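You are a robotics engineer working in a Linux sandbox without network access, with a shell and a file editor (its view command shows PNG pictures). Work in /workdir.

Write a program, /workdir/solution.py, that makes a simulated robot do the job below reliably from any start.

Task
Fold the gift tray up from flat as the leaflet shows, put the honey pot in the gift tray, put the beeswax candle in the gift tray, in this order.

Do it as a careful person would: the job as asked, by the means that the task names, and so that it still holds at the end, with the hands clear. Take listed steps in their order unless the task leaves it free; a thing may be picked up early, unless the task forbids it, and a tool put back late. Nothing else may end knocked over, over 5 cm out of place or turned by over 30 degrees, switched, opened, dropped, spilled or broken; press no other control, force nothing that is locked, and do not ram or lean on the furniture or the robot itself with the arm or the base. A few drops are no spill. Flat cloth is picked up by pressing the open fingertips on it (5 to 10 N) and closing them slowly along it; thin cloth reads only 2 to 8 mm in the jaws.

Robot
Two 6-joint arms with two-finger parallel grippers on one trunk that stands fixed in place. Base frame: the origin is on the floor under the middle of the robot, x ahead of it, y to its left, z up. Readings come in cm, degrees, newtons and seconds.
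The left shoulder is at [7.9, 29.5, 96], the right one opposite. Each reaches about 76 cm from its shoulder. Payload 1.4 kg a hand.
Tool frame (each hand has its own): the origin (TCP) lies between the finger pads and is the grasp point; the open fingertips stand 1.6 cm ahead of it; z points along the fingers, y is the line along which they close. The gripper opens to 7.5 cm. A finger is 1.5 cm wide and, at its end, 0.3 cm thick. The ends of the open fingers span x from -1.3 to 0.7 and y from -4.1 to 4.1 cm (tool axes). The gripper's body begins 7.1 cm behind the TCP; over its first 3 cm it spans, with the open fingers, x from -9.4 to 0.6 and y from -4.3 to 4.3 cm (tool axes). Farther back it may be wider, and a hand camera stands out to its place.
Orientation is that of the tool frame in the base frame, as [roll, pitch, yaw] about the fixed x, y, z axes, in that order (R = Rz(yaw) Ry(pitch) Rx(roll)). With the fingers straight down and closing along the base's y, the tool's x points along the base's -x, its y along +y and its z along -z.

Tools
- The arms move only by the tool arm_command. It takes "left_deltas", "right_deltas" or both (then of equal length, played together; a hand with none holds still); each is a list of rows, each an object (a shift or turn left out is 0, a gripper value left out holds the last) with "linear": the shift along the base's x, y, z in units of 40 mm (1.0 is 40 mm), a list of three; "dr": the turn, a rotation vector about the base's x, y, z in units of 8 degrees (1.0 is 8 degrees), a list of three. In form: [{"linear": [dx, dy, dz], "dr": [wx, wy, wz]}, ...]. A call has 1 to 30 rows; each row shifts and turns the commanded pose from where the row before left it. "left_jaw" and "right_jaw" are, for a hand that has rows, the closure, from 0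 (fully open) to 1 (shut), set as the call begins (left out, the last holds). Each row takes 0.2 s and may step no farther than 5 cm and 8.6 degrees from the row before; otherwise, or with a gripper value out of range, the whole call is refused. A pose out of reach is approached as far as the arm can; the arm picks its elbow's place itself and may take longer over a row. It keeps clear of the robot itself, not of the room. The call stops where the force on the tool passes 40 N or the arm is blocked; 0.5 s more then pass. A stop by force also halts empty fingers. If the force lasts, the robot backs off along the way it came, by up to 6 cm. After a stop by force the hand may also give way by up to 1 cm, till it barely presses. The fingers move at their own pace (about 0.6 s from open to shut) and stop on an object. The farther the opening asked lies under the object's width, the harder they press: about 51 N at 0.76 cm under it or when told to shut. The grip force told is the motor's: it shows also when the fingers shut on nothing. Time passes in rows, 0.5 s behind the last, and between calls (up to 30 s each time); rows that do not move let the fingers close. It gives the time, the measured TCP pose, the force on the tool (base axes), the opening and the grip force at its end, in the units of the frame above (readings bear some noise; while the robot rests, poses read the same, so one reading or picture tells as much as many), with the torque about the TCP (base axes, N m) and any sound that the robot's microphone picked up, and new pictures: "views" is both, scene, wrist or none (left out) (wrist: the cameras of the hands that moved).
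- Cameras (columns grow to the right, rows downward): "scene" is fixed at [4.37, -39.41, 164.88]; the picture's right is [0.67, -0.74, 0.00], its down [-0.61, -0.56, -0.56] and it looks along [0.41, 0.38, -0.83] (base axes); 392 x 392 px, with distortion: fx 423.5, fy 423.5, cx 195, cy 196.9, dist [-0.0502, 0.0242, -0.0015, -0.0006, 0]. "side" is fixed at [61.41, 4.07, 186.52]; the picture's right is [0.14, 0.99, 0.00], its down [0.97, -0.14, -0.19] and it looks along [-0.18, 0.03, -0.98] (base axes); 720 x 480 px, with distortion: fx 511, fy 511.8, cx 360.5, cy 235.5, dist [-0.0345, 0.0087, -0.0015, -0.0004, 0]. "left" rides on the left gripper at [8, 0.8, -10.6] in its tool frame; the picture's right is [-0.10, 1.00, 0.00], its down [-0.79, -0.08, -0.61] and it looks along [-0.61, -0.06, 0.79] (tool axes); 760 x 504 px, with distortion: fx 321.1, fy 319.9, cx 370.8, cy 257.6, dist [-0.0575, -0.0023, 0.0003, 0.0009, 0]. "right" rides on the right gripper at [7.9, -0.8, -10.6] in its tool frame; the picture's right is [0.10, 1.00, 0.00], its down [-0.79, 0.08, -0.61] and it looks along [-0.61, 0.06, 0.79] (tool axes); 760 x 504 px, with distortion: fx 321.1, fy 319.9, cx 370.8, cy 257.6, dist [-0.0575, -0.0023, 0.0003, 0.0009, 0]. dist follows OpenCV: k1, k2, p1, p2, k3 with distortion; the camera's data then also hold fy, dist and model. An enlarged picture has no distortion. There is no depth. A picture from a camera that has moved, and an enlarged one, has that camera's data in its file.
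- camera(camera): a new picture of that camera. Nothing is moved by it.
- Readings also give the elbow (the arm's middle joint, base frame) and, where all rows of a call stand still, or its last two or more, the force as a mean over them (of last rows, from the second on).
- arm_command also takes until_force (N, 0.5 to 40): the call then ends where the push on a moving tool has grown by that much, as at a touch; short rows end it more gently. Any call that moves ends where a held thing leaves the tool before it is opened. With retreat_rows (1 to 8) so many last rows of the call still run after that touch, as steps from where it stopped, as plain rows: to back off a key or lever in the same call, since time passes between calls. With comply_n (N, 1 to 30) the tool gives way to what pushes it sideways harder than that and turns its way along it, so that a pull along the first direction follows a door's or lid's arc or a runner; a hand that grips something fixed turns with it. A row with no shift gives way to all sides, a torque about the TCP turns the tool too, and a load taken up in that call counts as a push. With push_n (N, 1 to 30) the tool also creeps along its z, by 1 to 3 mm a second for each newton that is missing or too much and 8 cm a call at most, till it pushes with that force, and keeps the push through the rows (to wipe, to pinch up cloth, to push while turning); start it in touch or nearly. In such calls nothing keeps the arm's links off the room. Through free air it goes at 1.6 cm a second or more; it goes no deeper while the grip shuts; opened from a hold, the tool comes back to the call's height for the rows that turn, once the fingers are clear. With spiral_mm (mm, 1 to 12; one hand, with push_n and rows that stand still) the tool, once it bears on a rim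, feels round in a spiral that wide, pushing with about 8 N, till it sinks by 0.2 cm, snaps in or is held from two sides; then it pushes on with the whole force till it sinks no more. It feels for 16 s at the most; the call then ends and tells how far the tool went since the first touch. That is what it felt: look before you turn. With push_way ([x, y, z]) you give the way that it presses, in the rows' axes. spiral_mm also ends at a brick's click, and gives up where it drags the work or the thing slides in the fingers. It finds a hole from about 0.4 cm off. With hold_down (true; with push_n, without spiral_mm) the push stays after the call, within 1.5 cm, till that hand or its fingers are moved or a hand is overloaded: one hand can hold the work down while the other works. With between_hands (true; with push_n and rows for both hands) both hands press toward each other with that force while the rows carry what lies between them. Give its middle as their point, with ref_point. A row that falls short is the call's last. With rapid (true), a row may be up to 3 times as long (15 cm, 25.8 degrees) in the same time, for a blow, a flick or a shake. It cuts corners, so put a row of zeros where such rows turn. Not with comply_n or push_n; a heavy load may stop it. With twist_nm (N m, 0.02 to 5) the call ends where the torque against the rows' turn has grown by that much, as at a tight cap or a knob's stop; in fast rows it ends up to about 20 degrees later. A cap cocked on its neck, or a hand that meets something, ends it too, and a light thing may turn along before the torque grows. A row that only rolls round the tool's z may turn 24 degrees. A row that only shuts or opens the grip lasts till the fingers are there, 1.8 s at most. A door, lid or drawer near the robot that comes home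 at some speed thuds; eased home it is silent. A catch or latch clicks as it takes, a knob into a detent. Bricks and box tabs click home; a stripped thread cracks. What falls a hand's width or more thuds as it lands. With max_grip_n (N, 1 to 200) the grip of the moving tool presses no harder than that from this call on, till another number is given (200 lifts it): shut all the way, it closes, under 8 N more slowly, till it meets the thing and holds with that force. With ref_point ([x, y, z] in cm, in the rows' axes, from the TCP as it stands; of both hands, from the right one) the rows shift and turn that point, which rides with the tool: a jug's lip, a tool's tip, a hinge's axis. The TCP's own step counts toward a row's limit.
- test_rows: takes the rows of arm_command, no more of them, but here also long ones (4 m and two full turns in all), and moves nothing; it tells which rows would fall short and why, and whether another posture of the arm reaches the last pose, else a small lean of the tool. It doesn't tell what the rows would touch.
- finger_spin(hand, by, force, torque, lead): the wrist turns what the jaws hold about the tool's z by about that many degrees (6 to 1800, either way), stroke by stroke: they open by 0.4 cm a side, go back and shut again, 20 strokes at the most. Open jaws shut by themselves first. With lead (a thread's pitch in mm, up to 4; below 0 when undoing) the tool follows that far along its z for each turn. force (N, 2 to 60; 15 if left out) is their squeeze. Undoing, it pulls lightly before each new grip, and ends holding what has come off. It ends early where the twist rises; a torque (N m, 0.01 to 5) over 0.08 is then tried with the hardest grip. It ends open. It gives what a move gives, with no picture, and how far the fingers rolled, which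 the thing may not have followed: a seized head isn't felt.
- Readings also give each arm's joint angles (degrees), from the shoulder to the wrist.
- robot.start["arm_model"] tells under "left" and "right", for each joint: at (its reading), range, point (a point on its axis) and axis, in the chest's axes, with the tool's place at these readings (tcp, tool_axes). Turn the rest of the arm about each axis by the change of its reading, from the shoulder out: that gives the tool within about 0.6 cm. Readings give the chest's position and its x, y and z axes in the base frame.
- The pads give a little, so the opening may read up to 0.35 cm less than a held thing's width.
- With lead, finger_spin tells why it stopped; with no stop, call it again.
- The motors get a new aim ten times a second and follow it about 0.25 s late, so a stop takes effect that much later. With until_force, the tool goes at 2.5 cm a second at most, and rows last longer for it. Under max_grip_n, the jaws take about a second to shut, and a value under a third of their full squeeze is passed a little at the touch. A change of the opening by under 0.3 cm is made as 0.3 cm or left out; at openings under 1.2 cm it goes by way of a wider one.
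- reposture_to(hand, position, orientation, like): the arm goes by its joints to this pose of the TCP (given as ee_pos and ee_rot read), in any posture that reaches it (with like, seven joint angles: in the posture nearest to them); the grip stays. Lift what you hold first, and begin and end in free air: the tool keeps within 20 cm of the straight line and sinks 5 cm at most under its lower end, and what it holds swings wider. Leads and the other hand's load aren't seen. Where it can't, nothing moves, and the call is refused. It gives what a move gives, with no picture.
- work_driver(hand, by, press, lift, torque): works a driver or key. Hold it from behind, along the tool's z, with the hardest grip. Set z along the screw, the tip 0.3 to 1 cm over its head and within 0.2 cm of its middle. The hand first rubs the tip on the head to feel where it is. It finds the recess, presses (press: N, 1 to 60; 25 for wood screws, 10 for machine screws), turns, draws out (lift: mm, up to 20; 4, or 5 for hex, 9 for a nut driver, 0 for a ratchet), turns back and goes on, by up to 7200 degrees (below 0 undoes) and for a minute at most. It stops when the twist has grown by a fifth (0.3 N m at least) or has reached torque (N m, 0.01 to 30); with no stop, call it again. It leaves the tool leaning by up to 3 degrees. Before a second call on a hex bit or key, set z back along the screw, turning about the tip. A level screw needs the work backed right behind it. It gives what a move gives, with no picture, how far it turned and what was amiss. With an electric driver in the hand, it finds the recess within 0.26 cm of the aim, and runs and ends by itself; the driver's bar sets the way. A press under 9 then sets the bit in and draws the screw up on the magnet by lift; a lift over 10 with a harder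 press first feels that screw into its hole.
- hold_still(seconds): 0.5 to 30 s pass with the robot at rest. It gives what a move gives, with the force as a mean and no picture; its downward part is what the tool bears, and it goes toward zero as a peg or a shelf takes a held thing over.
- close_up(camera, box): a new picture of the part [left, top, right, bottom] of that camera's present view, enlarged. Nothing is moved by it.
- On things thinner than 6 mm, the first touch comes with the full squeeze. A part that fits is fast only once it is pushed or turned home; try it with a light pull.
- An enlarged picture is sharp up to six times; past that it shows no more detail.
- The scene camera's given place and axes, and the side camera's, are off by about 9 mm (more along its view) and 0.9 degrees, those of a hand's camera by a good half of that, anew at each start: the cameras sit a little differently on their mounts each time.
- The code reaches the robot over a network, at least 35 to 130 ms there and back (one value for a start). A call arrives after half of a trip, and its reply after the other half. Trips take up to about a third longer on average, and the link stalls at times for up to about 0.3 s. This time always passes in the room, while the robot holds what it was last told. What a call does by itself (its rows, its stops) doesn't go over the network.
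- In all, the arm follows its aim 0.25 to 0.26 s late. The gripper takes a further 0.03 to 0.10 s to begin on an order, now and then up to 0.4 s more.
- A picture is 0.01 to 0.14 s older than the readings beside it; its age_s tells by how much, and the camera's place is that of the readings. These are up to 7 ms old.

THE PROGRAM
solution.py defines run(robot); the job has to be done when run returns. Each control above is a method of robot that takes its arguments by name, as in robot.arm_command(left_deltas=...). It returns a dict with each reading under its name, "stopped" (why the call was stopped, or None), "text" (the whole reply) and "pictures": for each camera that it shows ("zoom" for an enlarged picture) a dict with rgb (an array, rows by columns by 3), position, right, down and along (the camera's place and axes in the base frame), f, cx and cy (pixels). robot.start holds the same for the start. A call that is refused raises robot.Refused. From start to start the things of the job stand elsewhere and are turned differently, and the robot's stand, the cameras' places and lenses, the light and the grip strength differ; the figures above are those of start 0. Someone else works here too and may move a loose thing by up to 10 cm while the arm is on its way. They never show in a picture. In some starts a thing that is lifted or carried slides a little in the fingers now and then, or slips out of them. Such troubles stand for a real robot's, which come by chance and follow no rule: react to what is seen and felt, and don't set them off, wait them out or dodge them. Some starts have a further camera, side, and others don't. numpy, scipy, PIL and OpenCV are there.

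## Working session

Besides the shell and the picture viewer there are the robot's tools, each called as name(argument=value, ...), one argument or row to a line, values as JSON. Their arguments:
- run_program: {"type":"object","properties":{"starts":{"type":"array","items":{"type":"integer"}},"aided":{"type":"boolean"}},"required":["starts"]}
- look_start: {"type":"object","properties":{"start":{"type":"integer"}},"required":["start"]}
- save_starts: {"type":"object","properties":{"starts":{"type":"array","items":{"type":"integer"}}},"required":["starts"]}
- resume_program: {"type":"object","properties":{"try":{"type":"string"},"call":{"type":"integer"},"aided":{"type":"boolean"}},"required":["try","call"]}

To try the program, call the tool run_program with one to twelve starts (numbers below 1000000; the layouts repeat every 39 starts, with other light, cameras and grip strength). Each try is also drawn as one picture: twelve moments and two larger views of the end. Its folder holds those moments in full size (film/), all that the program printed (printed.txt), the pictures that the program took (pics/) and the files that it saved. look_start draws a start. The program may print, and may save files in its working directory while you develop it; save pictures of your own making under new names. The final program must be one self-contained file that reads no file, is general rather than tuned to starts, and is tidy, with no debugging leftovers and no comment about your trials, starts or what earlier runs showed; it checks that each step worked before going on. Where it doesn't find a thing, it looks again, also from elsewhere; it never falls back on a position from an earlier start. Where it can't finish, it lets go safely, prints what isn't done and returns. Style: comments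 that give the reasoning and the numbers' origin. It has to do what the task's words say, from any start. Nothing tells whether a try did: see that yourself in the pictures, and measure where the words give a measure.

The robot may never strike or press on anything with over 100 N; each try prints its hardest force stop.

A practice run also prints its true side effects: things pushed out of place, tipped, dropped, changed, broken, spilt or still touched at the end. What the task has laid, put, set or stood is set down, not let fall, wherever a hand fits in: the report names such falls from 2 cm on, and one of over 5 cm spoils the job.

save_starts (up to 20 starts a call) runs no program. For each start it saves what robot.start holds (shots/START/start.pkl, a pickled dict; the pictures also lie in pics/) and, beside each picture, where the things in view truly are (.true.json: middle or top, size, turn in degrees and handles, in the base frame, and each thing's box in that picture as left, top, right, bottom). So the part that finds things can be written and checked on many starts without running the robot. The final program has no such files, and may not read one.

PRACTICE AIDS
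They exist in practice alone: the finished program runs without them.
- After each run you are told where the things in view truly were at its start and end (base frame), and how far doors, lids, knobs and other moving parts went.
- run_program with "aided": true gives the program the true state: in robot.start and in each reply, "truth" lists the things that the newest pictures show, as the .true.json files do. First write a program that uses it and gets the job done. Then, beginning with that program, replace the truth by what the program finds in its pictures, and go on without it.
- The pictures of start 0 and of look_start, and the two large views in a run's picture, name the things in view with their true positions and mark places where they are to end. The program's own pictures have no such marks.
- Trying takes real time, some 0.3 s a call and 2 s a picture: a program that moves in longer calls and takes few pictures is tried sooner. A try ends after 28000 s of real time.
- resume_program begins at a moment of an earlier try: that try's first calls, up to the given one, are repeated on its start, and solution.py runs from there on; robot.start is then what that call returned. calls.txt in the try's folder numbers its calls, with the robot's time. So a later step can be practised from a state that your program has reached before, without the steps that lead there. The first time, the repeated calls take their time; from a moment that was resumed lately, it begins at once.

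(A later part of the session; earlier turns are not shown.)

View /workdir/m_scene.png

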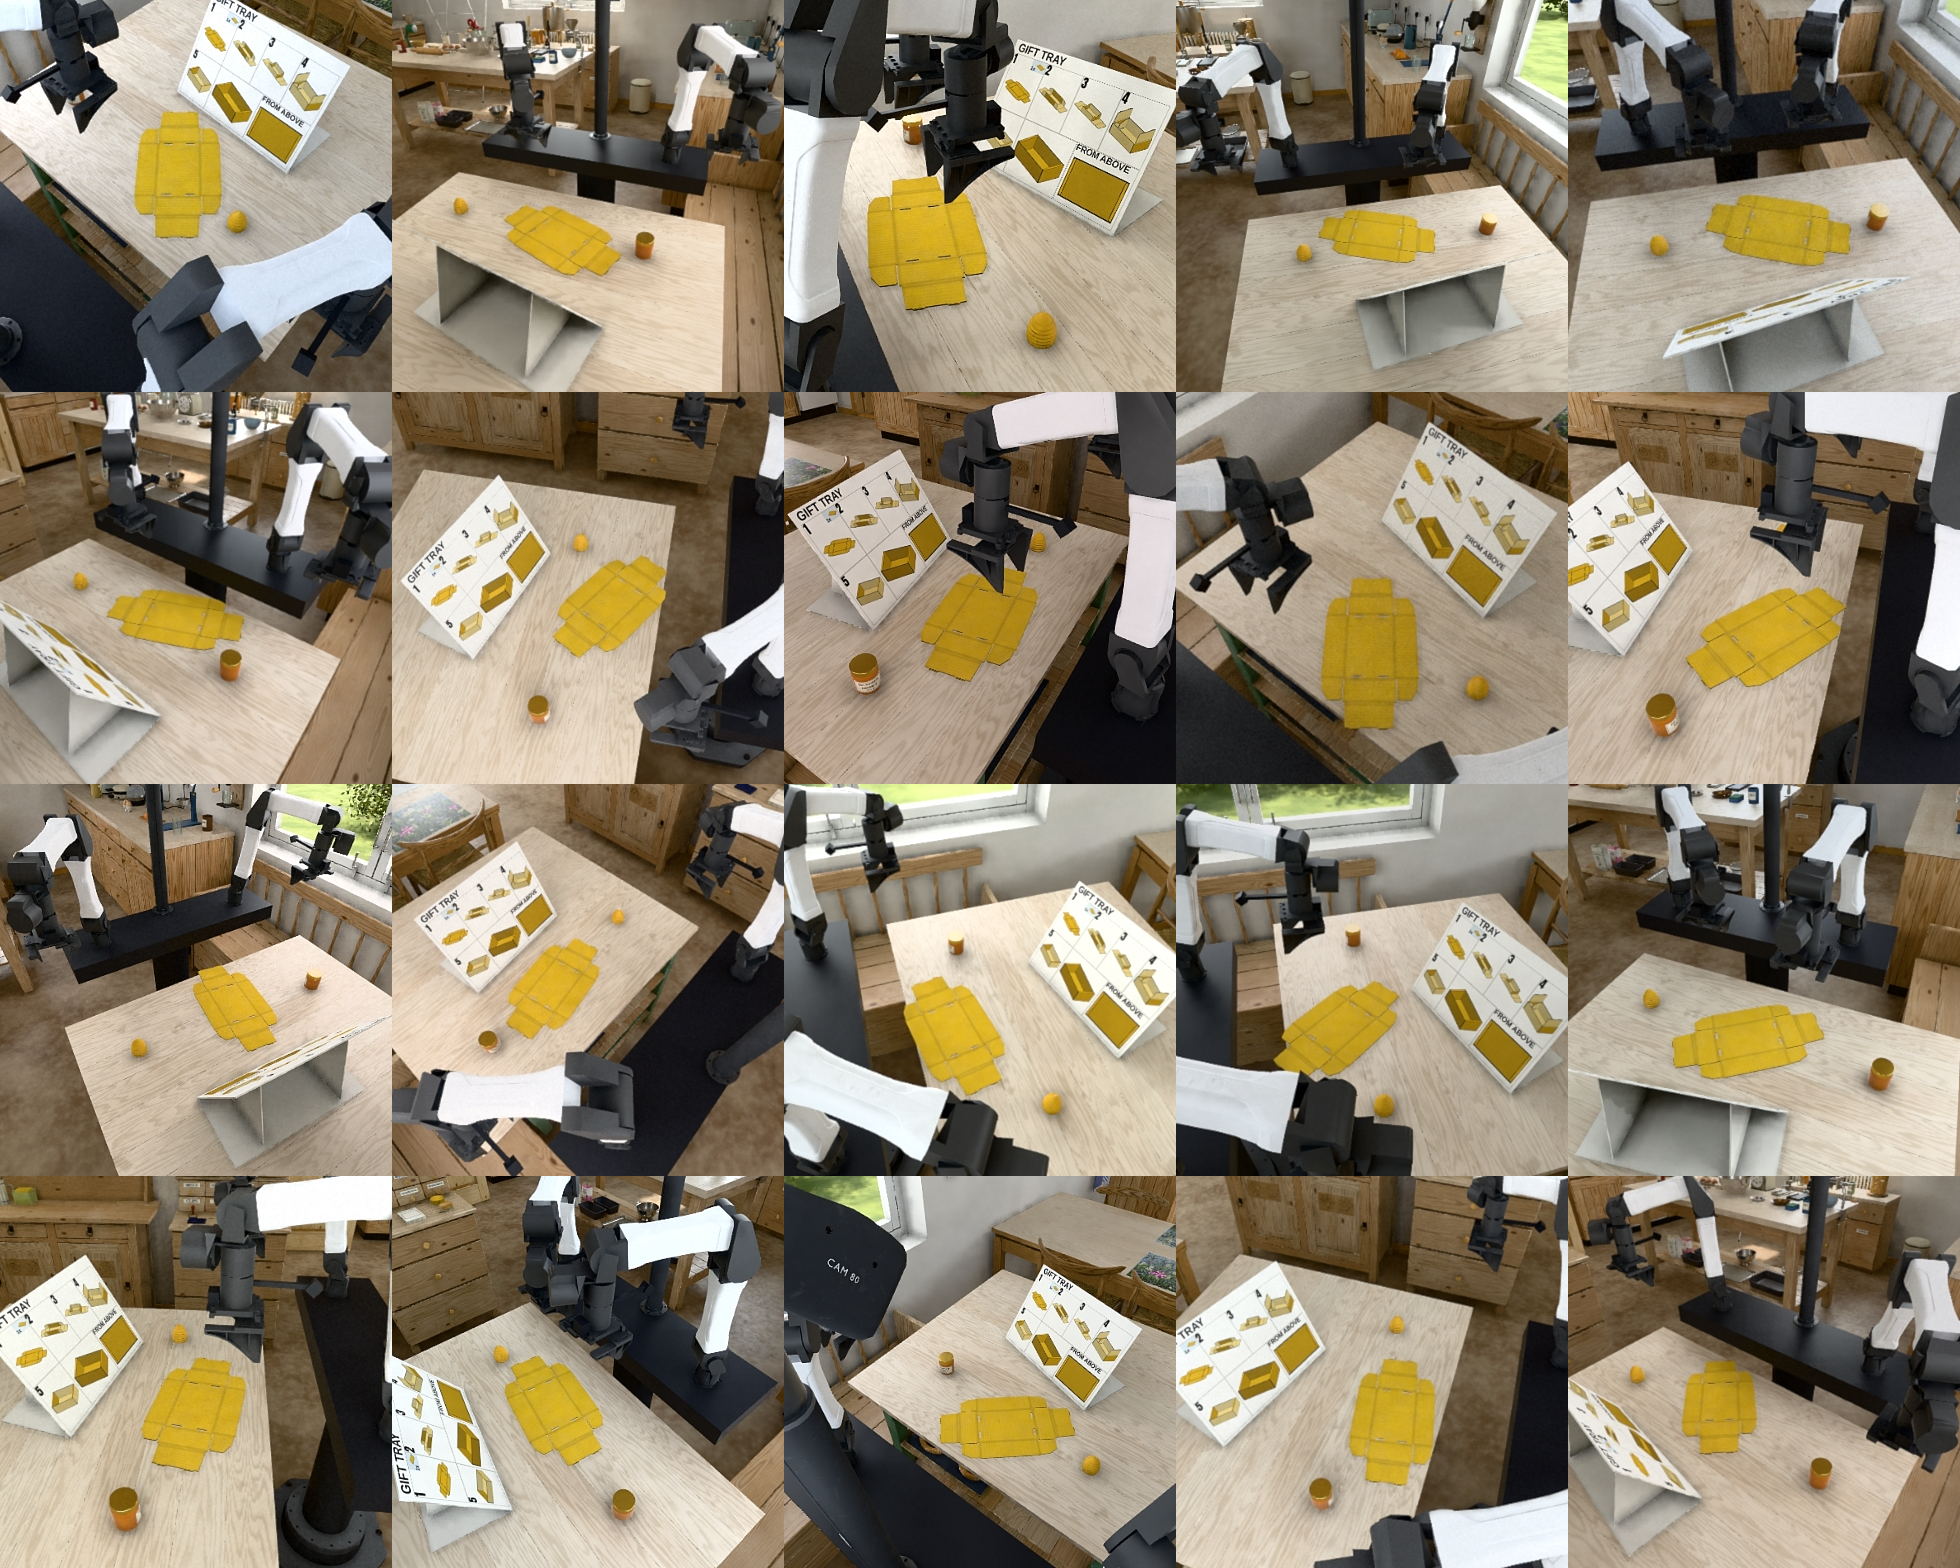

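View /workdir/m_side.png

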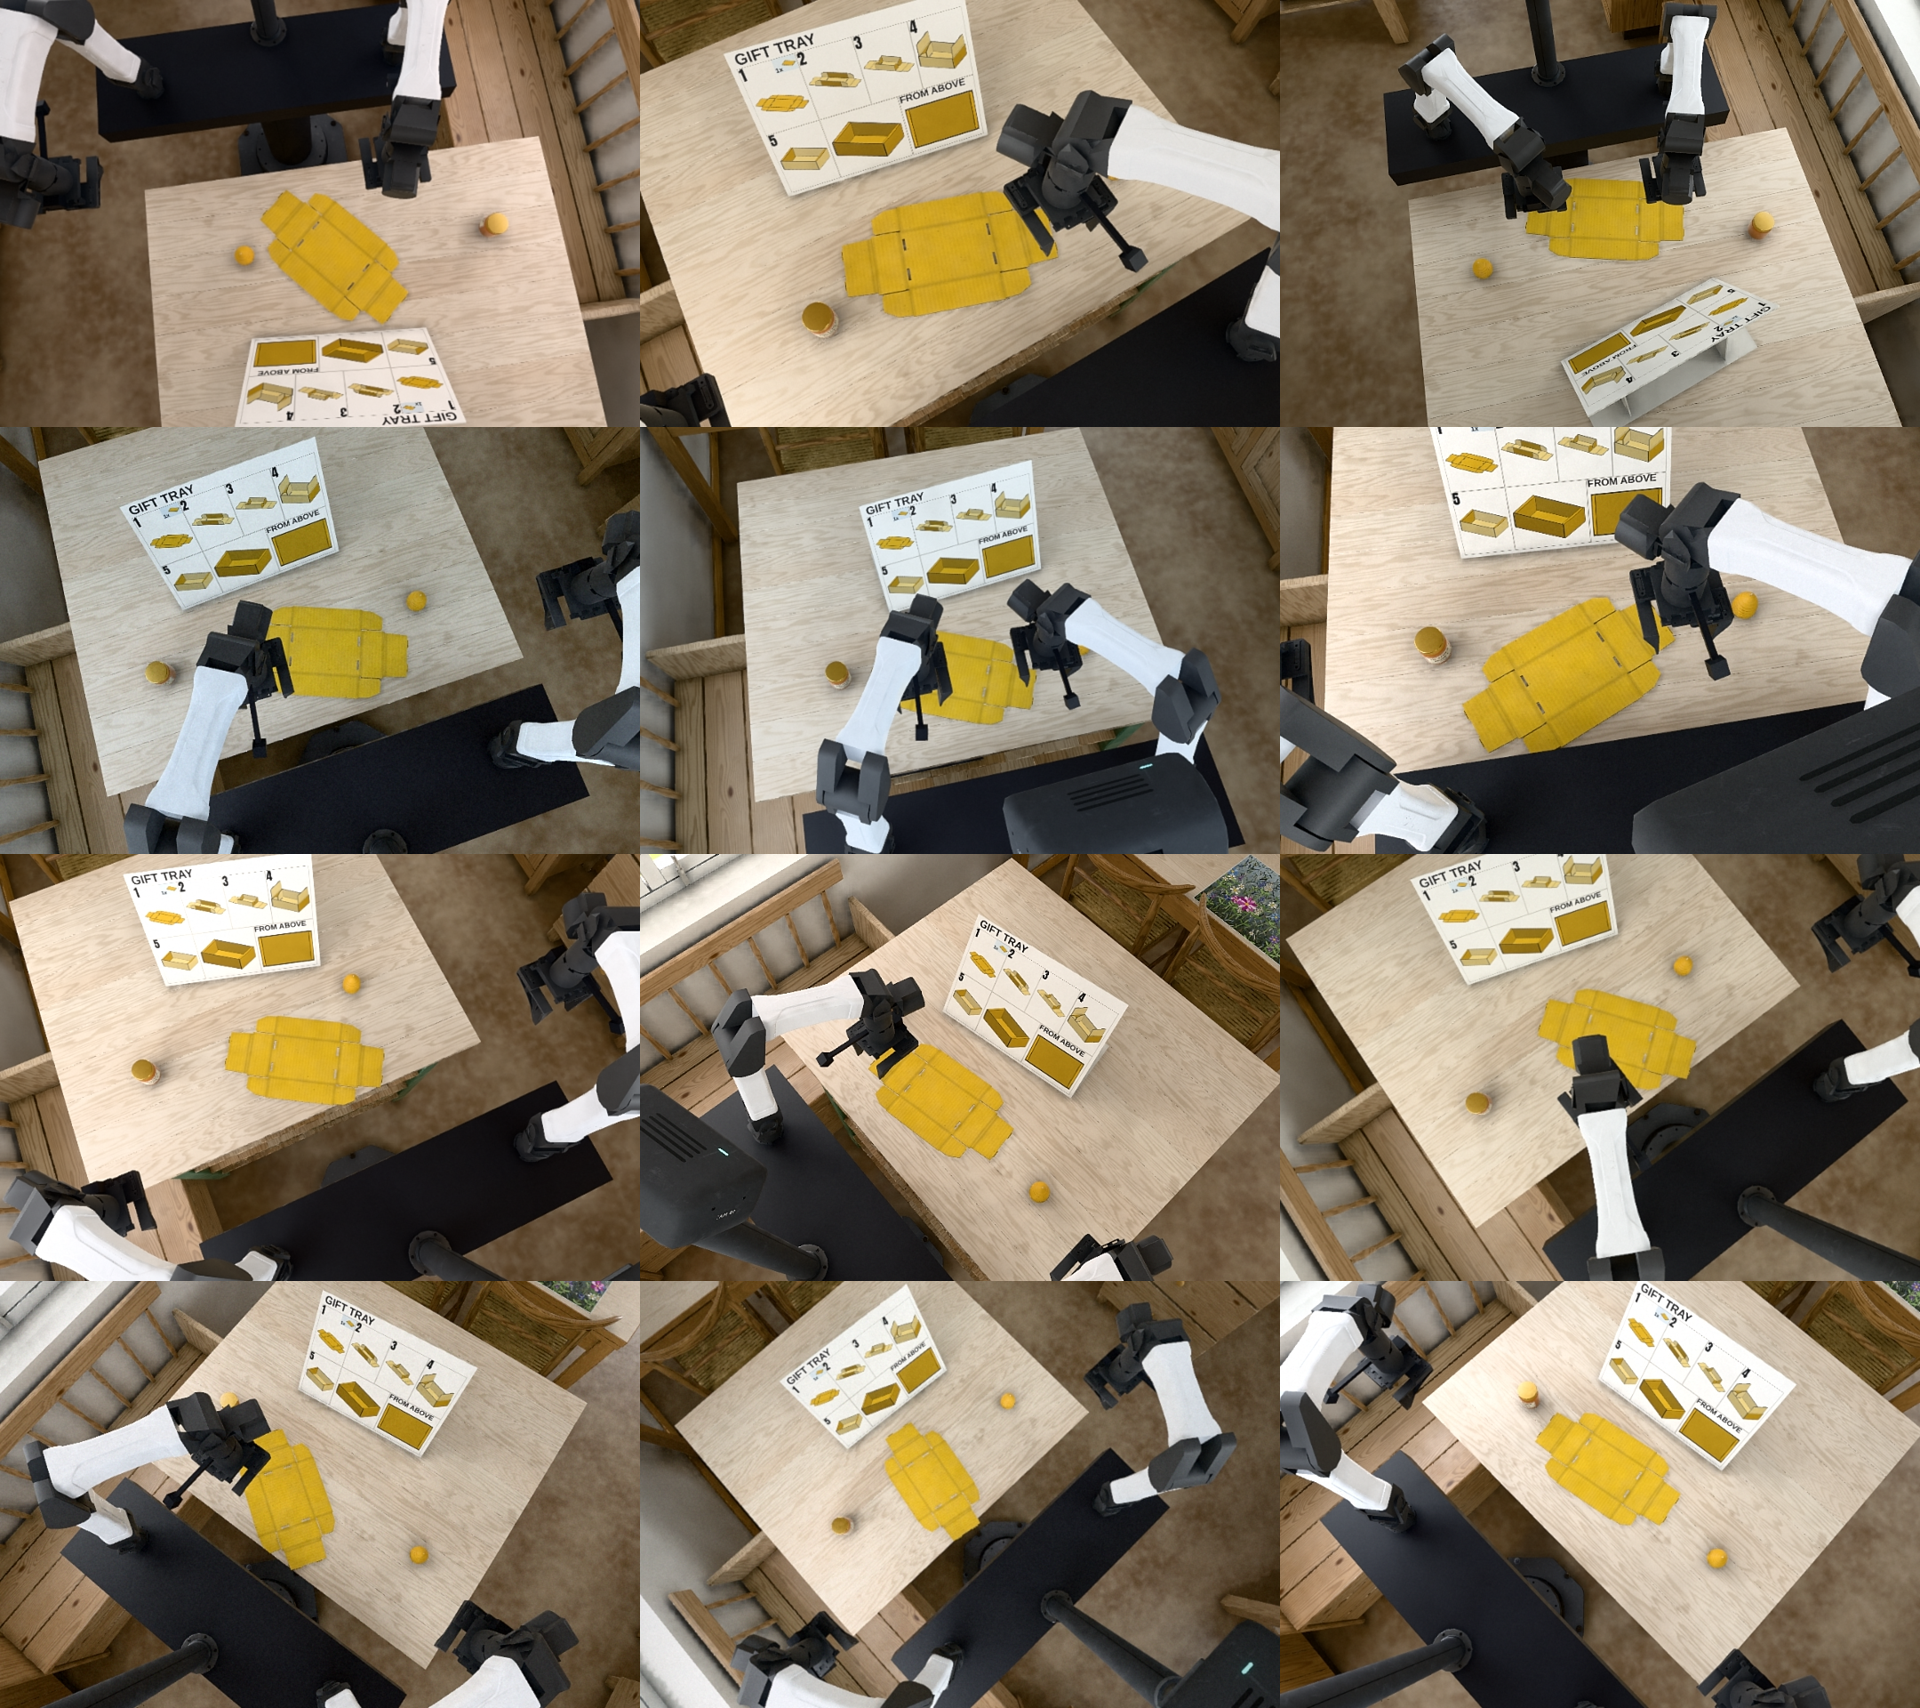

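```bash
cd /workdir; cat > solution.py <<'E'
import numpy as np
from PIL import Image
def run(robot):
    def z(cam,box,name):
        r=robot.close_up(camera=cam,box=box)
        p=r['pictures']['zoom']
        print(name,p['rgb'].shape,{k:v for k,v in p.items() if k!='rgb'})
        Image.fromarray(p['rgb']).save(name+'.png')
    z('side',[90,0,400,230],'z_leaf')
    z('side',[180,10,380,130],'z_leaf2')
    z('side',[220,200,480,370],'z_blank')
    z('side',[220,240,340,340],'z_blank2')
    print(list(robot.start.keys()))
    print(robot.start.get('truth'))
    print([a for a in dir(robot) if not a.startswith('__')])
E
```

```text
(no output)
```

run_program(
  starts=[1],
  aided=true,
)

```text
start 1: the program ran to its end; ended at 1 s after 4 calls; force stops 0; side effects: none; picture: runs/003_start1/film.png
truly, at the start (base frame, cm): gift tray middle [45.4, 2.8, 74.1], turned -108.0 degrees; honey pot middle [44.1, 29.0, 77.2], turned -73.0 degrees; gift tray inside top [45.7, 2.7, 74.3], turned -108.0 degrees; beeswax candle middle [44.5, -34.3, 76.7], turned -90.0 degrees; gift tray right front ear middle [34.2, -5.1, 74.1], turned to -0.0 degrees (shut 90.0, open 0.0); gift tray right inner wall middle [40.0, -13.8, 74.1], turned to -0.0 degrees (shut 90.0, open 0.0); gift tray right wall top middle [40.9, -11.0, 74.1], turned to -0.0 degrees (shut 90.0, open 0.0); gift tray right outer wall middle [41.9, -8.1, 74.1], turned to 0.0 degrees (shut 90.0, open 0.0); gift tray front wall middle [37.4, 5.4, 74.1], turned to -0.0 degrees (shut 90.0, open 0.0); gift tray right back ear middle [49.8, -10.1, 74.1], turned to -0.0 degrees (shut 90.0, open 0.0); gift tray back wall middle [53.3, 0.3, 74.1], turned to -0.0 degrees (shut 90.0, open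 0.0); gift tray left front ear middle [40.9, 15.8, 74.1], turned to -0.0 degrees (shut 90.0, open 0.0); gift tray left outer wall middle [48.9, 13.8, 74.1], turned to 0.0 degrees (shut 90.0, open 0.0); gift tray left wall top middle [49.8, 16.6, 74.1], turned to -0.0 degrees (shut 90.0, open 0.0); gift tray left back ear middle [56.5, 10.8, 74.1], turned to 0.0 degrees (shut 90.0, open 0.0); gift tray left inner wall middle [50.7, 19.4, 74.1], turned to -0.0 degrees (shut 90.0, open 0.0)
truly, at the end (base frame, cm): gift tray middle [45.4, 2.8, 74.1], turned -108.0 degrees; honey pot middle [44.1, 29.0, 77.2], turned -73.0 degrees; gift tray inside top [45.7, 2.7, 74.3], turned -108.0 degrees; beeswax candle middle [44.5, -34.3, 76.7], turned -90.0 degrees; gift tray right front ear middle [34.2, -5.1, 74.1], turned to -0.0 degrees (shut 90.0, open 0.0); gift tray right inner wall middle [40.0, -13.8, 74.1], turned to -0.0 degrees (shut 90.0, open 0.0); gift tray right wall top middle [40.9, -11.0, 74.1], turned to -0.0 degrees (shut 90.0, open 0.0); gift tray right outer wall middle [41.9, -8.1, 74.1], turned to 0.0 degrees (shut 90.0, open 0.0); gift tray front wall middle [37.4, 5.4, 74.1], turned to -0.0 degrees (shut 90.0, open 0.0); gift tray right back ear middle [49.8, -10.1, 74.1], turned to -0.0 degrees (shut 90.0, open 0.0); gift tray back wall middle [53.3, 0.3, 74.1], turned to -0.0 degrees (shut 90.0, open 0.0); gift tray left front ear middle [40.9, 15.8, 74.1], turned to -0.0 degrees (shut 90.0, open 0.0); gift tray left outer wall middle [48.9, 13.8, 74.1], turned to 0.0 degrees (shut 90.0, open 0.0); gift tray left wall top middle [49.8, 16.6, 74.1], turned to -0.0 degrees (shut 90.0, open 0.0); gift tray left back ear middle [56.5, 10.8, 74.1],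 turned to 0.0 degrees (shut 90.0, open 0.0); gift tray left inner wall middle [50.7, 19.4, 74.1], turned to -0.0 degrees (shut 90.0, open 0.0)
truly, parts that move: gift tray right front ear turns from 90 (shut) to 0 (open) degrees: -0 at the start, -0 to -0 on the way, -0 at the end; gift tray right inner wall turns from 90 (shut) to 0 (open) degrees: -0 at the start, -0 to -0 on the way, -0 at the end; gift tray right wall top turns from 90 (shut) to 0 (open) degrees: -0 at the start, -0 to -0 on the way, -0 at the end; gift tray right outer wall turns from 90 (shut) to 0 (open) degrees: 0 at the start, 0 to 0 on the way, 0 at the end; gift tray front wall turns from 90 (shut) to 0 (open) degrees: -0 at the start, -0 to -0 on the way, -0 at the end; gift tray right back ear turns from 90 (shut) to 0 (open) degrees: -0 at the start, -0 to -0 on the way, -0 at the end; gift tray back wall turns from 90 (shut) to 0 (open) degrees: -0 at the start, -0 to -0 on the way, -0 at the end; gift tray left front ear turns from 90 (shut) to 0 (open) degrees: -0 at the start, -0 to -0 on the way, -0 at the end
6.7], 'size': [4.6, 4.6, 5.4], 'yaw': -90.0, 'tilt': 0, 'foot_top_z': [74.0, 79.4]}, {'name': 'gift tray right front ear', 'centre': [34.2, -5.1, 74.1], 'handles': [[34.0, -7.1, 74.1]], 'moves': 'turns', 'axis': [-0.95, 0.31, 0.0], 'pivot': [34.8, -2.7, 74.1], 'now': -0.0, 'shut_open': [90.0, 0.0]}, {'name': 'gift tray right inner wall', 'centre': [40.0, -13.8, 74.1], 'handles': [[39.5, -15.5, 74.1]], 'moves': 'turns', 'axis': [-0.95, 0.31, 0.0], 'pivot': [40.8, -11.3, 74.1], 'now': -0.0, 'shut_open': [90.0, 0.0]}, {'name': 'gift tray right wall top', 'centre': [40.9, -11.0, 74.1], 'moves': 'turns', 'axis': [-0.95, 0.31, 0.0], 'pivot': [41.0, -10.6, 74.1], 'now': -0.0, 'shut_open':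 [90.0, 0.0]}, {'name': 'gift tray right outer wall', 'centre': [41.9, -8.1, 74.1], 'moves': 'turns', 'axis': [-0.95, 0.31, 0.0], 'pivot': [42.7, -5.6, 74.1], 'now': 0.0, 'shut_open': [90.0, 0.0]}, {'name': 'gift tray front wall', 'centre': [37.4, 5.4, 74.1], 'moves': 'turns', 'axis': [0.31, 0.95, 0.0], 'pivot': [40.0, 4.5, 74.1], 'now': -0.0, 'shut_open': [90.0, 0.0]}, {'name': 'gift tray right back ear', 'centre': [49.8, -10.1, 74.1], 'handles': [[48.8, -11.9, 74.1]], 'moves': 'turns', 'axis': [-0.95, 0.31, 0.0], 'pivot': [50.7, -7.8, 74.1], 'now': -0.0, 'shut_open': [90.0, 0.0]}, {'name': 'gift tray back wall', 'centre': [53.3, 0.3, 74.1], 'moves': 'turns', 'axis': [-0.31, -0.95, 0.0], 'pivot': [50.7, 1.1, 74.1], 'now': -0.0, 'shut_open': [90.0, 0.0]}, {'name': 'gift tray left front ear', 'centre': [40.9, 15.8, 74.1], 'handles': [[41.9, 17.5, 74.1]], 'moves': 'turns', 'axis': [0.95, -0.31, 0.0], 'pivot': [40.0, 13.5, 74.1], 'now': -0.0, 'shut_open': [90.0, 0.0]}, {'name': 'gift tray left outer wall', 'centre': [48.9, 13.8, 74.1], 'moves': 'turns', 'axis': [0.95, -0.31, 0.0], 'pivot': [48.1, 11.2, 74.1], 'now': 0.0, 'shut_open': [90.0, 0.0]}, {'name': 'gift tray left wall top', 'centre': [49.8, 16.6, 74.1], 'moves': 'turns', 'axis': [0.95, -0.31, 0.0], 'pivot': [49.7, 16.3, 74.1], 'now': -0.0, 'shut_open': [90.0, 0.0]}, {'name': 'gift tray left back ear', 'centre': [56.5, 10.8, 74.1], 'handles': [[56.7, 12.8, 74.1]], 'moves': 'turns', 'axis': [0.95, -0.31, 0.0], 'pivot': [55.9, 8.3, 74.1], 'now': 0.0, 'shut_open': [90.0, 0.0]}, {'name': 'gift tray left inner wall', 'centre': [50.7, 19.4, 74.1], 'handles': [[51.2, 21.1, 74.1]], 'moves': 'turns', 'axis': [0.95, -0.31, 0.0], 'pivot': [49.9, 16.9, 74.1], 'now': -0.0, 'shut_open': [90.0, 0.0]}]
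['Refused', '_answer', '_n', 'start']
```

```bash
cd /workdir; ls -R runs | head -40; cut -c1-400 runs/003_start1/printed.txt; cat runs/003_start1/calls.txt
```

```text
runs:
003_start1

runs/003_start1:
calls.txt
film
film.png
pics
printed.txt
solution.py
z_blank.png
z_blank2.png
z_leaf.png
z_leaf2.png

runs/003_start1/film:
00_0s.png
01_0s.png
02_0s.png
03_0s.png
04_0s.png
05_0s.png
06_1s.png
07_1s.png
08_1s.png
09_1s.png
10_1s.png
11_1s.png

runs/003_start1/pics:
000_left.json
000_left.png
000_right.json
000_right.png
000_scene.json
000_scene.png
000_side.json
000_side.png
001_zoom.json
001_zoom.png
z_leaf (482, 720, 3) {'position': array([ 13.82,  16.91, 175.22]), 'right': array([-0.4852, -0.8744,  0.    ]), 'down': array([-0.8057,  0.4471, -0.3886]), 'along': array([ 0.3397, -0.1885, -0.9214]), 'f': 1306.1, 'cx': 602.6, 'cy': 493.2, 'age_s': 0.022}
z_leaf2 (482, 720, 3) {'position': array([ 13.82,  16.91, 175.22]), 'right': array([-0.4852, -0.8744,  0.    ]), 'down': array([-0.8057,  0.4471, -0.3886]), 'along': array([ 0.3397, -0.1885, -0.9214]), 'f': 2247.0, 'cx': 649.8, 'cy': 834.7, 'age_s': 0.048}
z_blank (482, 720, 3) {'position': array([ 13.82,  16.91, 175.22]), 'right': array([-0.4852, -0.8744,  0.    ]), 'down': array([-0.8057,  0.4471, -0.3886]), 'along': array([ 0.3397, -0.1885, -0.9214]), 'f': 1731.4, 'cx': 389.0, 'cy': 103.7, 'age_s': 0.051}
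z_blank2 (482, 720, 3) {'position': array([ 13.82,  16.91, 175.22]), 'right': array([-0.4852, -0.8744,  0.    ]), 'down': array([-0.8057,  0.4471, -0.3886]), 'along': array([ 0.3397, -0.1885, -0.9214]), 'f': 3018.1, 'cx': 748.0, 'cy': -21.9, 'age_s': 0.03}
['stopped', 'text', 'clock', 'left_ee_pos', 'left_ee_rot', 'left_force', 'left_wrist_torque', 'left_finger_gap', 'left_finger_force', 'left_joint angles', 'left_elbow', 'right_ee_pos', 'right_ee_rot', 'right_force', 'right_wrist_torque', 'right_finger_gap', 'right_finger_force', 'right_joint angles', 'right_elbow', 'chest position', 'chest axes', 'truth', 'pictures', 'arm_model']
[{'name': 'gift tray', 'centre': [45.4, 2.8, 74.1], 'size': [17.6, 11.3, 0.3], 'yaw': -108.0, 'tilt': 0, 'foot_top_z': [74.0, 74.3]}, {'name': 'honey pot', 'centre': [44.1, 29.0, 77.2], 'size': [5.2, 5.2, 6.5], 'yaw': -73.0, 'tilt': 0, 'foot_top_z': [74.0, 80.5]}, {'name': 'gift tray inside', 'top': [45.7, 2.7, 74.3], 'size': [13.2, 8.6], 'yaw': -108.0}, {'name': 'beeswax candle', 'centre': [44.5,
['Refused', '_answer', '_n', 'start']
1 0.1 s close_up
2 0.3 s close_up
3 0.6 s close_up
4 0.9 s close_up
```

View /workdir/runs/003_start1/z_leaf.png

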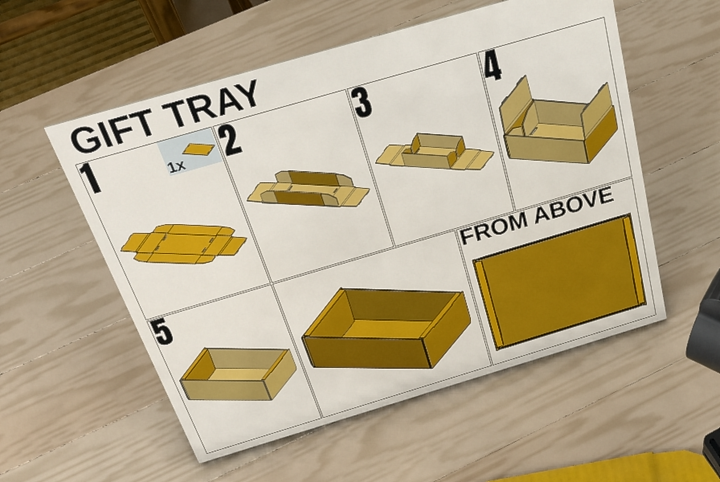

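View /workdir/runs/003_start1/z_leaf2.png

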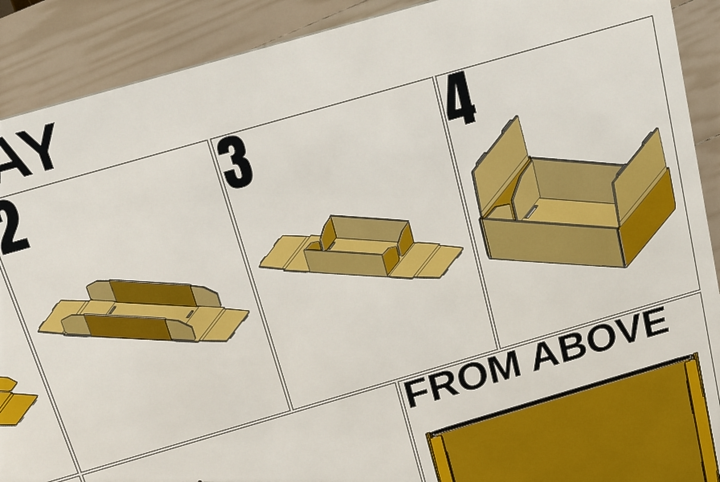

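View /workdir/runs/003_start1/z_blank.png

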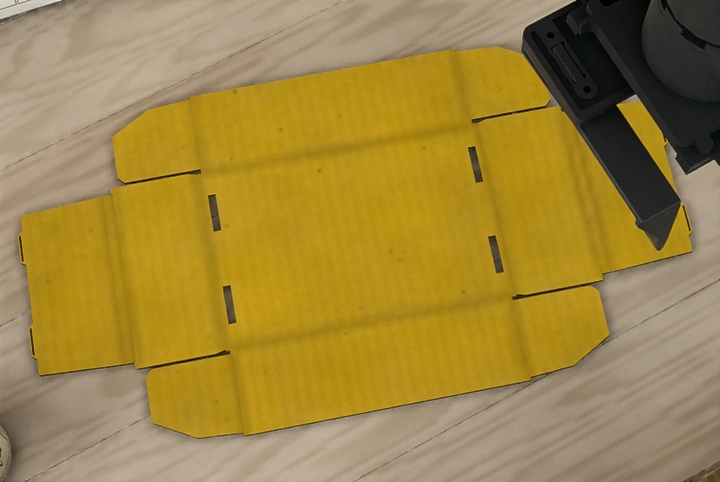

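```bash
cd /workdir; cat > geo.py <<'E'
import json,glob,pickle,numpy as np,collections
acc=collections.defaultdict(list)
for i in range(39):
    th={}
    for c in ['side','scene','left','right']:
        for t in json.load(open(f'shots/{i}/pics/000_{c}.true.json'))['things']: th.setdefault(t['name'],t)
    g=th['gift tray']
    c=np.array(g['centre'][:2])
    try: d=np.array(th['gift tray right inner wall']['centre'][:2])-np.array(th['gift tray left inner wall']['centre'][:2])
    except KeyError: continue
    a=np.arctan2(d[1],d[0]); R=np.array([[np.cos(a),np.sin(a)],[-np.sin(a),np.cos(a)]])
    for n,t in th.items():
        if not n.startswith('gift tray '): continue
        for k in ['centre','pivot','top']:
            if k in t: acc[n,k].append(R@(np.array(t[k][:2])-c))
        if 'handles' in t: acc[n,'handle'].append(R@(np.array(t['handles'][0][:2])-c))
for k in sorted(acc): print(k,np.round(np.mean(acc[k],0),3),np.round(np.std(acc[k],0),2))
for i in [0,1,2,3,4,5]:
    s=pickle.load(open(f'shots/{i}/start.pkl','rb'))
    print(i,s['left_ee_pos'],s['left_ee_rot'],s['right_ee_pos'],s['arm_model']['left']['point'][0],s['arm_model']['right']['point'][0],[(c,p['rgb'].shape,p['f']) for c,p in s['pictures'].items()])
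    print(s['text'][:0], {c:(p['position'].tolist()) for c,p in s['pictures'].items()})
E
python3 geo.py
```

```text
('gift tray back wall', 'centre') [0.009 8.306] [0.04 0.04]
('gift tray back wall', 'pivot') [-0.     5.649] [0.04 0.05]
('gift tray front wall', 'centre') [ 8.00e-03 -8.31e+00] [0.03 0.04]
('gift tray front wall', 'pivot') [ 0.01  -5.645] [0.05 0.03]
('gift tray inside', 'top') [0.005 0.388] [0.04 0.03]
('gift tray left back ear', 'centre') [-10.962   8.174] [0.05 0.05]
('gift tray left back ear', 'handle') [-12.949   7.78 ] [0.04 0.05]
('gift tray left back ear', 'pivot') [-8.485  8.367] [0.04 0.04]
('gift tray left front ear', 'centre') [-10.977  -8.169] [0.04 0.05]
('gift tray left front ear', 'handle') [-12.93   -7.777] [0.04 0.05]
('gift tray left front ear', 'pivot') [-8.499 -8.369] [0.04 0.04]
('gift tray left inner wall', 'centre') [-1.7412e+01  8.0000e-03] [0.04 0.04]
('gift tray left inner wall', 'handle') [-1.9237e+01  1.0000e-03] [0.03 0.04]
('gift tray left inner wall', 'pivot') [-1.4809e+01 -1.0000e-03] [0.05 0.04]
('gift tray left outer wall', 'centre') [-11.511   0.012] [0.04 0.05]
('gift tray left outer wall', 'pivot') [-8.827e+00 -1.000e-03] [0.05 0.04]
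('gift tray left wall top', 'centre') [-1.4472e+01  9.0000e-03] [0.03 0.04]
('gift tray left wall top', 'pivot') [-1.4144e+01  5.0000e-03] [0.03 0.03]
('gift tray right back ear', 'centre') [10.975  8.168] [0.04 0.04]
('gift tray right back ear', 'handle') [12.944  7.778] [0.04 0.03]
('gift tray right back ear', 'pivot') [8.493 8.366] [0.04 0.05]
('gift tray right front ear', 'centre') [10.953 -8.177] [0.04 0.03]
('gift tray right front ear', 'handle') [12.936 -7.787] [0.05 0.03]
('gift tray right front ear', 'pivot') [ 8.485 -8.374] [0.04 0.04]
('gift tray right inner wall', 'centre') [1.7427e+01 8.0000e-03] [0.04 0.04]
('gift tray right inner wall', 'handle') [1.9243e+01 7.0000e-03] [0.03 0.03]
('gift tray right inner wall', 'pivot') [ 1.4822e+01 -1.0000e-02] [0.04 0.04]
('gift tray right outer wall', 'centre') [1.1517e+01 5.0000e-03] [0.04 0.04]
('gift tray right outer wall', 'pivot') [8.841e+00 6.000e-03] [0.03 0.04]
('gift tray right wall top', 'centre') [14.48  0.  ] [0.04 0.04]
('gift tray right wall top', 'pivot') [ 1.4126e+01 -8.0000e-03] [0.04 0.04]
0 [33.43, 21.38, 98.2] [179.4, 0.2, 179.4] [29.54, -41.32, 98.9] [6.0, 30.0, -4.09] [6.0, -30.0, -4.09] [('scene', (392, 392, 3), 423.5), ('right', (504, 760, 3), 321.1), ('left', (504, 760, 3), 321.1), ('side', (480, 720, 3), 511.0)]
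 {'scene': [4.37, -39.41, 164.88], 'right': [21.62, -41.9, 109.66], 'left': [25.42, 22.16, 108.81], 'side': [61.41, 4.07, 186.52]}
1 [26.16, 46.43, 99.45] [-179.6, -0.4, -179.4] [31.63, -10.63, 97.96] [6.0, 30.0, -4.09] [6.0, -30.0, -4.09] [('scene', (392, 392, 3), 319.2), ('right', (504, 760, 3), 321.1), ('left', (504, 760, 3), 321.1), ('side', (480, 720, 3), 627.5)]
 {'scene': [113.09, 35.54, 140.17], 'right': [23.59, -11.52, 108.61], 'left': [18.27, 47.18, 110.14], 'side': [13.82, 16.91, 175.22]}
2 [34.04, 20.17, 95.89] [-179.8, 0.2, 179.5] [31.99, -8.57, 95.99] [6.0, 30.0, -4.09] [6.0, -30.0, -4.09] [('scene', (392, 392, 3), 496.2), ('right', (504, 760, 3), 321.1), ('left', (504, 760, 3), 321.1), ('side', (480, 720, 3), 627.5)]
 {'scene': [9.76, -66.59, 135.5], 'right': [24.14, -9.65, 106.68], 'left': [26.08, 21.04, 106.51], 'side': [86.85, -4.24, 206.42]}
3 [30.57, 12.96, 95.93] [-179.2, 0.0, 179.2] [26.49, -45.85, 98.64] [6.0, 30.0, -4.09] [6.0, -30.0, -4.09] [('scene', (392, 392, 3), 284.7), ('right', (504, 760, 3), 321.1), ('left', (504, 760, 3), 321.1), ('side', (480, 720, 3), 498.5)]
 {'scene': [105.42, -18.4, 148.63], 'right': [18.68, -46.38, 109.15], 'left': [22.65, 14.0, 106.54], 'side': [20.51, 3.87, 178.94]}
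4 [29.73, 15.06, 99.74] [-179.1, -0.3, 179.4] [31.33, -10.9, 95.95] [6.0, 30.0, -4.09] [6.0, -30.0, -4.09] [('scene', (392, 392, 3), 350.9), ('right', (504, 760, 3), 321.1), ('left', (504, 760, 3), 321.1), ('side', (480, 720, 3), 627.5)]
 {'scene': [102.44, -9.12, 152.97], 'right': [23.42, -11.95, 106.6], 'left': [21.87, 16.05, 110.39], 'side': [-2.93, 14.17, 203.71]}
5 [21.39, 50.93, 98.65] [-180.0, -1.0, -179.4] [26.87, -4.61, 95.86] [6.0, 30.0, -4.09] [6.0, -30.0, -4.09] [('scene', (392, 392, 3), 324.7), ('right', (504, 760, 3), 321.1), ('left', (504, 760, 3), 321.1), ('side', (480, 720, 3), 622.8)]
 {'scene': [84.78, 58.84, 140.43], 'right': [18.82, -5.55, 106.51], 'left': [13.59, 51.63, 109.43], 'side': [0.28, 10.83, 170.58]}
```

```bash
cd /workdir; cat > rect.py <<'E'
import json,numpy as np,cv2
from PIL import Image
im=np.array(Image.open('runs/003_start1/z_blank.png'))
p=dict(position=np.array([13.82,16.91,175.22]),right=np.array([-0.4852,-0.8744,0]),down=np.array([-0.8057,0.4471,-0.3886]),along=np.array([0.3397,-0.1885,-0.9214]),f=1731.4,cx=389.0,cy=103.7)
a=np.radians(-108);c=np.array([45.4,2.8])
S=30
xs=(np.arange(46*S)/S-23);ys=(13-np.arange(26*S)/S)
X,Y=np.meshgrid(xs,ys)
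P=np.stack([c[0]+X*np.cos(a)-Y*np.sin(a),c[1]+X*np.sin(a)+Y*np.cos(a),np.full_like(X,74.27)],-1)-p['position']
u=p['f']*(P@p['right'])/(P@p['along'])+p['cx'];v=p['f']*(P@p['down'])/(P@p['along'])+p['cy']
o=cv2.remap(im,u.astype('f4'),v.astype('f4'),cv2.INTER_CUBIC)
Image.fromarray(o).save('rect.png')
E
python3 rect.py
```

```text
(no output)
```

View /workdir/rect.png

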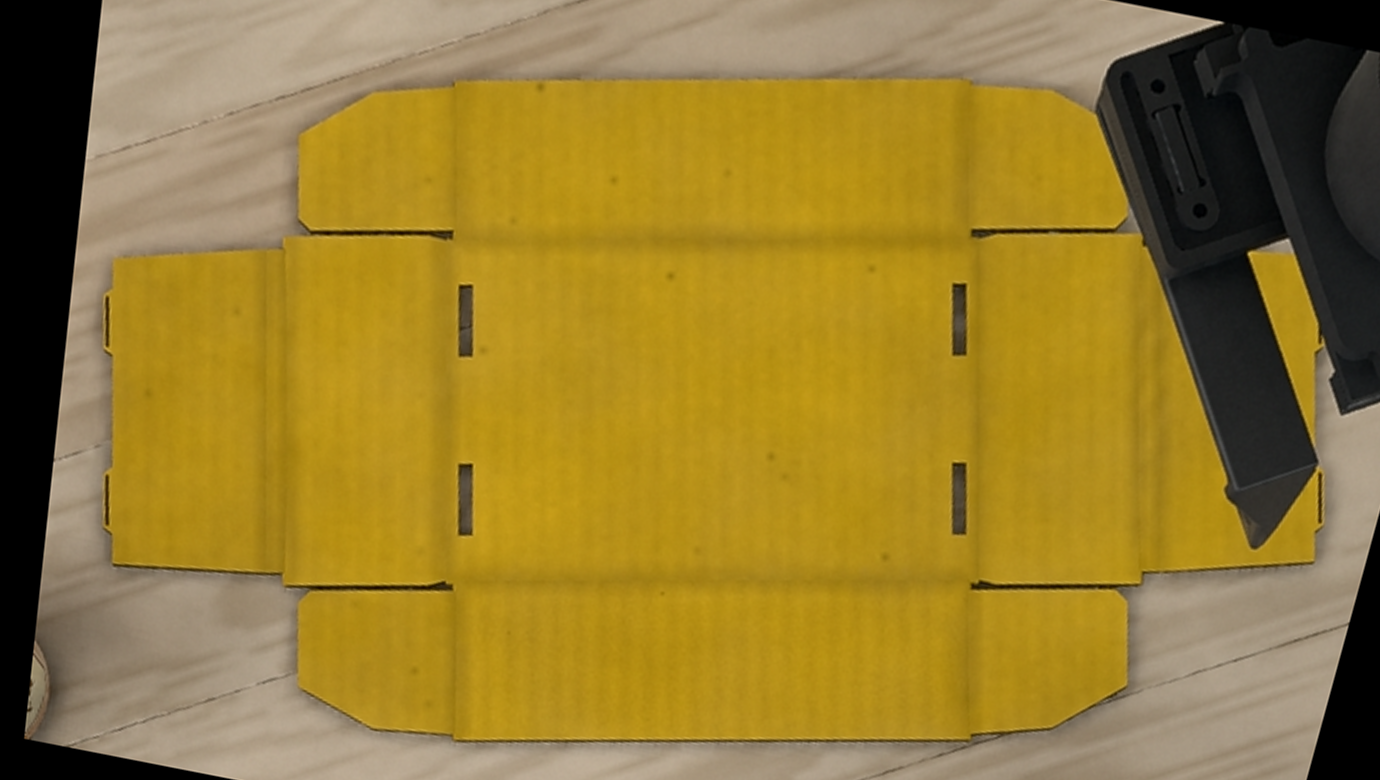

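```bash
mkdir -p /workdir/dev; cd /workdir; cat > dev/lib0.py <<'E'
import numpy as np, pickle, time
from PIL import Image
from scipy.spatial.transform import Rotation as Rot
def rpy(a): return Rot.from_euler('xyz',a,degrees=True).as_matrix()
def rv(v): return Rot.from_rotvec(np.asarray(v,float),degrees=True).as_matrix()
def rlog(R): return Rot.from_matrix(R).as_rotvec(degrees=True)
DOWN=np.diag([-1.,1,-1])
LOG=[]
class Bot:
    def __init__(s,robot):
        s.r=robot; s.last=robot.start; s.cmd={}
        for h in('left','right'): s.cmd[h]=s.pose(h)
        s.n=0
        s.log('start',{},robot.start)
    def log(s,name,kw,r):
        d={k:v for k,v in r.items() if k!='pictures'}
        d['cams']={c:{a:b for a,b in p.items() if a!='rgb'} for c,p in r.get('pictures',{}).items()}
        for c,p in r.get('pictures',{}).items(): Image.fromarray(p['rgb']).save(f'p{s.n:03d}_{c}.png')
        d['call']=name; d['kw']=kw; d['n']=s.n; d['cmd']={h:(p.copy(),R.copy()) for h,(p,R) in s.cmd.items()}
        LOG.append(d); pickle.dump(LOG,open('log.pkl','wb'))
    def call(s,name,**kw):
        r=getattr(s.r,name)(**kw); s.n+=1
        if 'left_ee_pos' in r: s.last=r
        s.log(name,kw,r); return r
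    def pose(s,h): return np.array(s.last[h+'_ee_pos'],float),rpy(s.last[h+'_ee_rot'])
    def rows(s,h,ways,step=2.0,rstep=6.0):
        p,R=s.cmd[h]; out=[]
        for q,Q in ways:
            q=np.array(q,float); Q=R if Q is None else Q
            w=rlog(Q@R.T); n=max(1,int(np.ceil(max(np.linalg.norm(q-p)/step,np.linalg.norm(w)/rstep))))
            out+=[{'linear':((q-p)/n/4).tolist(),'dr':(w/n/8).tolist()}]*n
            p,R=q,Q
        s.cmd[h]=(p,R); return out
    def go(s,h,p,R=None,step=3.0,rstep=7.5,jaw=None,**kw): return s.path(h,[(p,R)],step,rstep,jaw,**kw)
    def path(s,h,ways,step=3.0,rstep=7.5,jaw=None,**kw):
        rows=s.rows(h,ways,step,rstep)
        if jaw is not None: kw[h+'_jaw']=jaw
        for i in range(0,len(rows),30):
            k=dict(kw)
            if i+30<len(rows): k.pop('views',None)
            r=s.call('arm_command',**{h+'_deltas':rows[i:i+30]},**k)
            if r['stopped']: break
        return r
    def show(s,h,tag=''):
        p,R=s.pose(h); c,C=s.cmd[h]; L=s.last
        print(s.n,tag,h[0],'t',L['clock'],'p',p,'err',np.round(p-c,2),np.round(rlog(R@C.T),1),'F',L[h+'_force'],'gap',L[h+'_finger_gap'],L['stopped'] or '')
E
cat > dev/e1.py <<'E'
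def run(robot):
    b=Bot(robot)
    r=b.call('camera',camera='left'); print(r['text'][:600]); print(r.keys())
    b.go('right',[35,-35,98],DOWN); b.show('right')
    r=b.go('left',[45,15,95],DOWN,views='wrist'); b.show('left'); print(r['text']); print('truth' in r)
    for i in range(3):
        r=b.go('left',b.cmd['left'][0]); b.show('left','zero')
    print('truth' in r, len(r.get('truth',[])))
    for i in range(6):
        b.go('left',b.cmd['left'][0]+[0.1,0.1,0.1]); b.show('left','+1mm')
    for i in range(6):
        b.go('left',b.cmd['left'][0]-[0.1,0.1,0.1]); b.show('left','-1mm')
    b.call('close_up',camera='left',box=[130,150,660,504])
    b.go('left',[52,0,92],DOWN,jaw=1,views='wrist'); b.show('left')
    b.call('close_up',camera='left',box=[230,150,530,350])
    b.go('left',[52,0,98],DOWN,views='wrist'); b.show('left')
    b.go('left',[46,0,88],rv([0,0,-45])@DOWN,views='wrist'); b.show('left')
    b.go('left',[46,0,88],rv([0,0,-90])@DOWN,views='wrist'); b.show('left')
    b.go('left',[46,0,88],rv([0,0,45])@DOWN,views='wrist'); b.show('left')
    b.go('left',[46,0,79],DOWN,views='wrist'); b.show('left')
    for i in range(14):
        b.go('left',b.cmd['left'][0]-[0,0,0.4]); b.show('left','down')
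    b.call('camera',camera='left')
    b.go('left',[46,0,79],DOWN); b.show('left')
    r=b.go('left',[46,0,72],DOWN,step=0.3,until_force=3); b.show('left','uf'); print(r['text'])
    r=b.go('left',b.cmd['left'][0]); b.show('left','zero')
    r=b.go('left',b.cmd['left'][0]+[0,0,3]); b.show('left','up3')
    r=b.go('left',b.cmd['left'][0]+[0,0,10],jaw=0); b.show('left','up10')
    r=b.call('test_rows',left_deltas=[{'linear':[10,0,0]}]); print(r['text'])
E
cat dev/lib0.py dev/e1.py > solution.py
```

```text
(no output)
```

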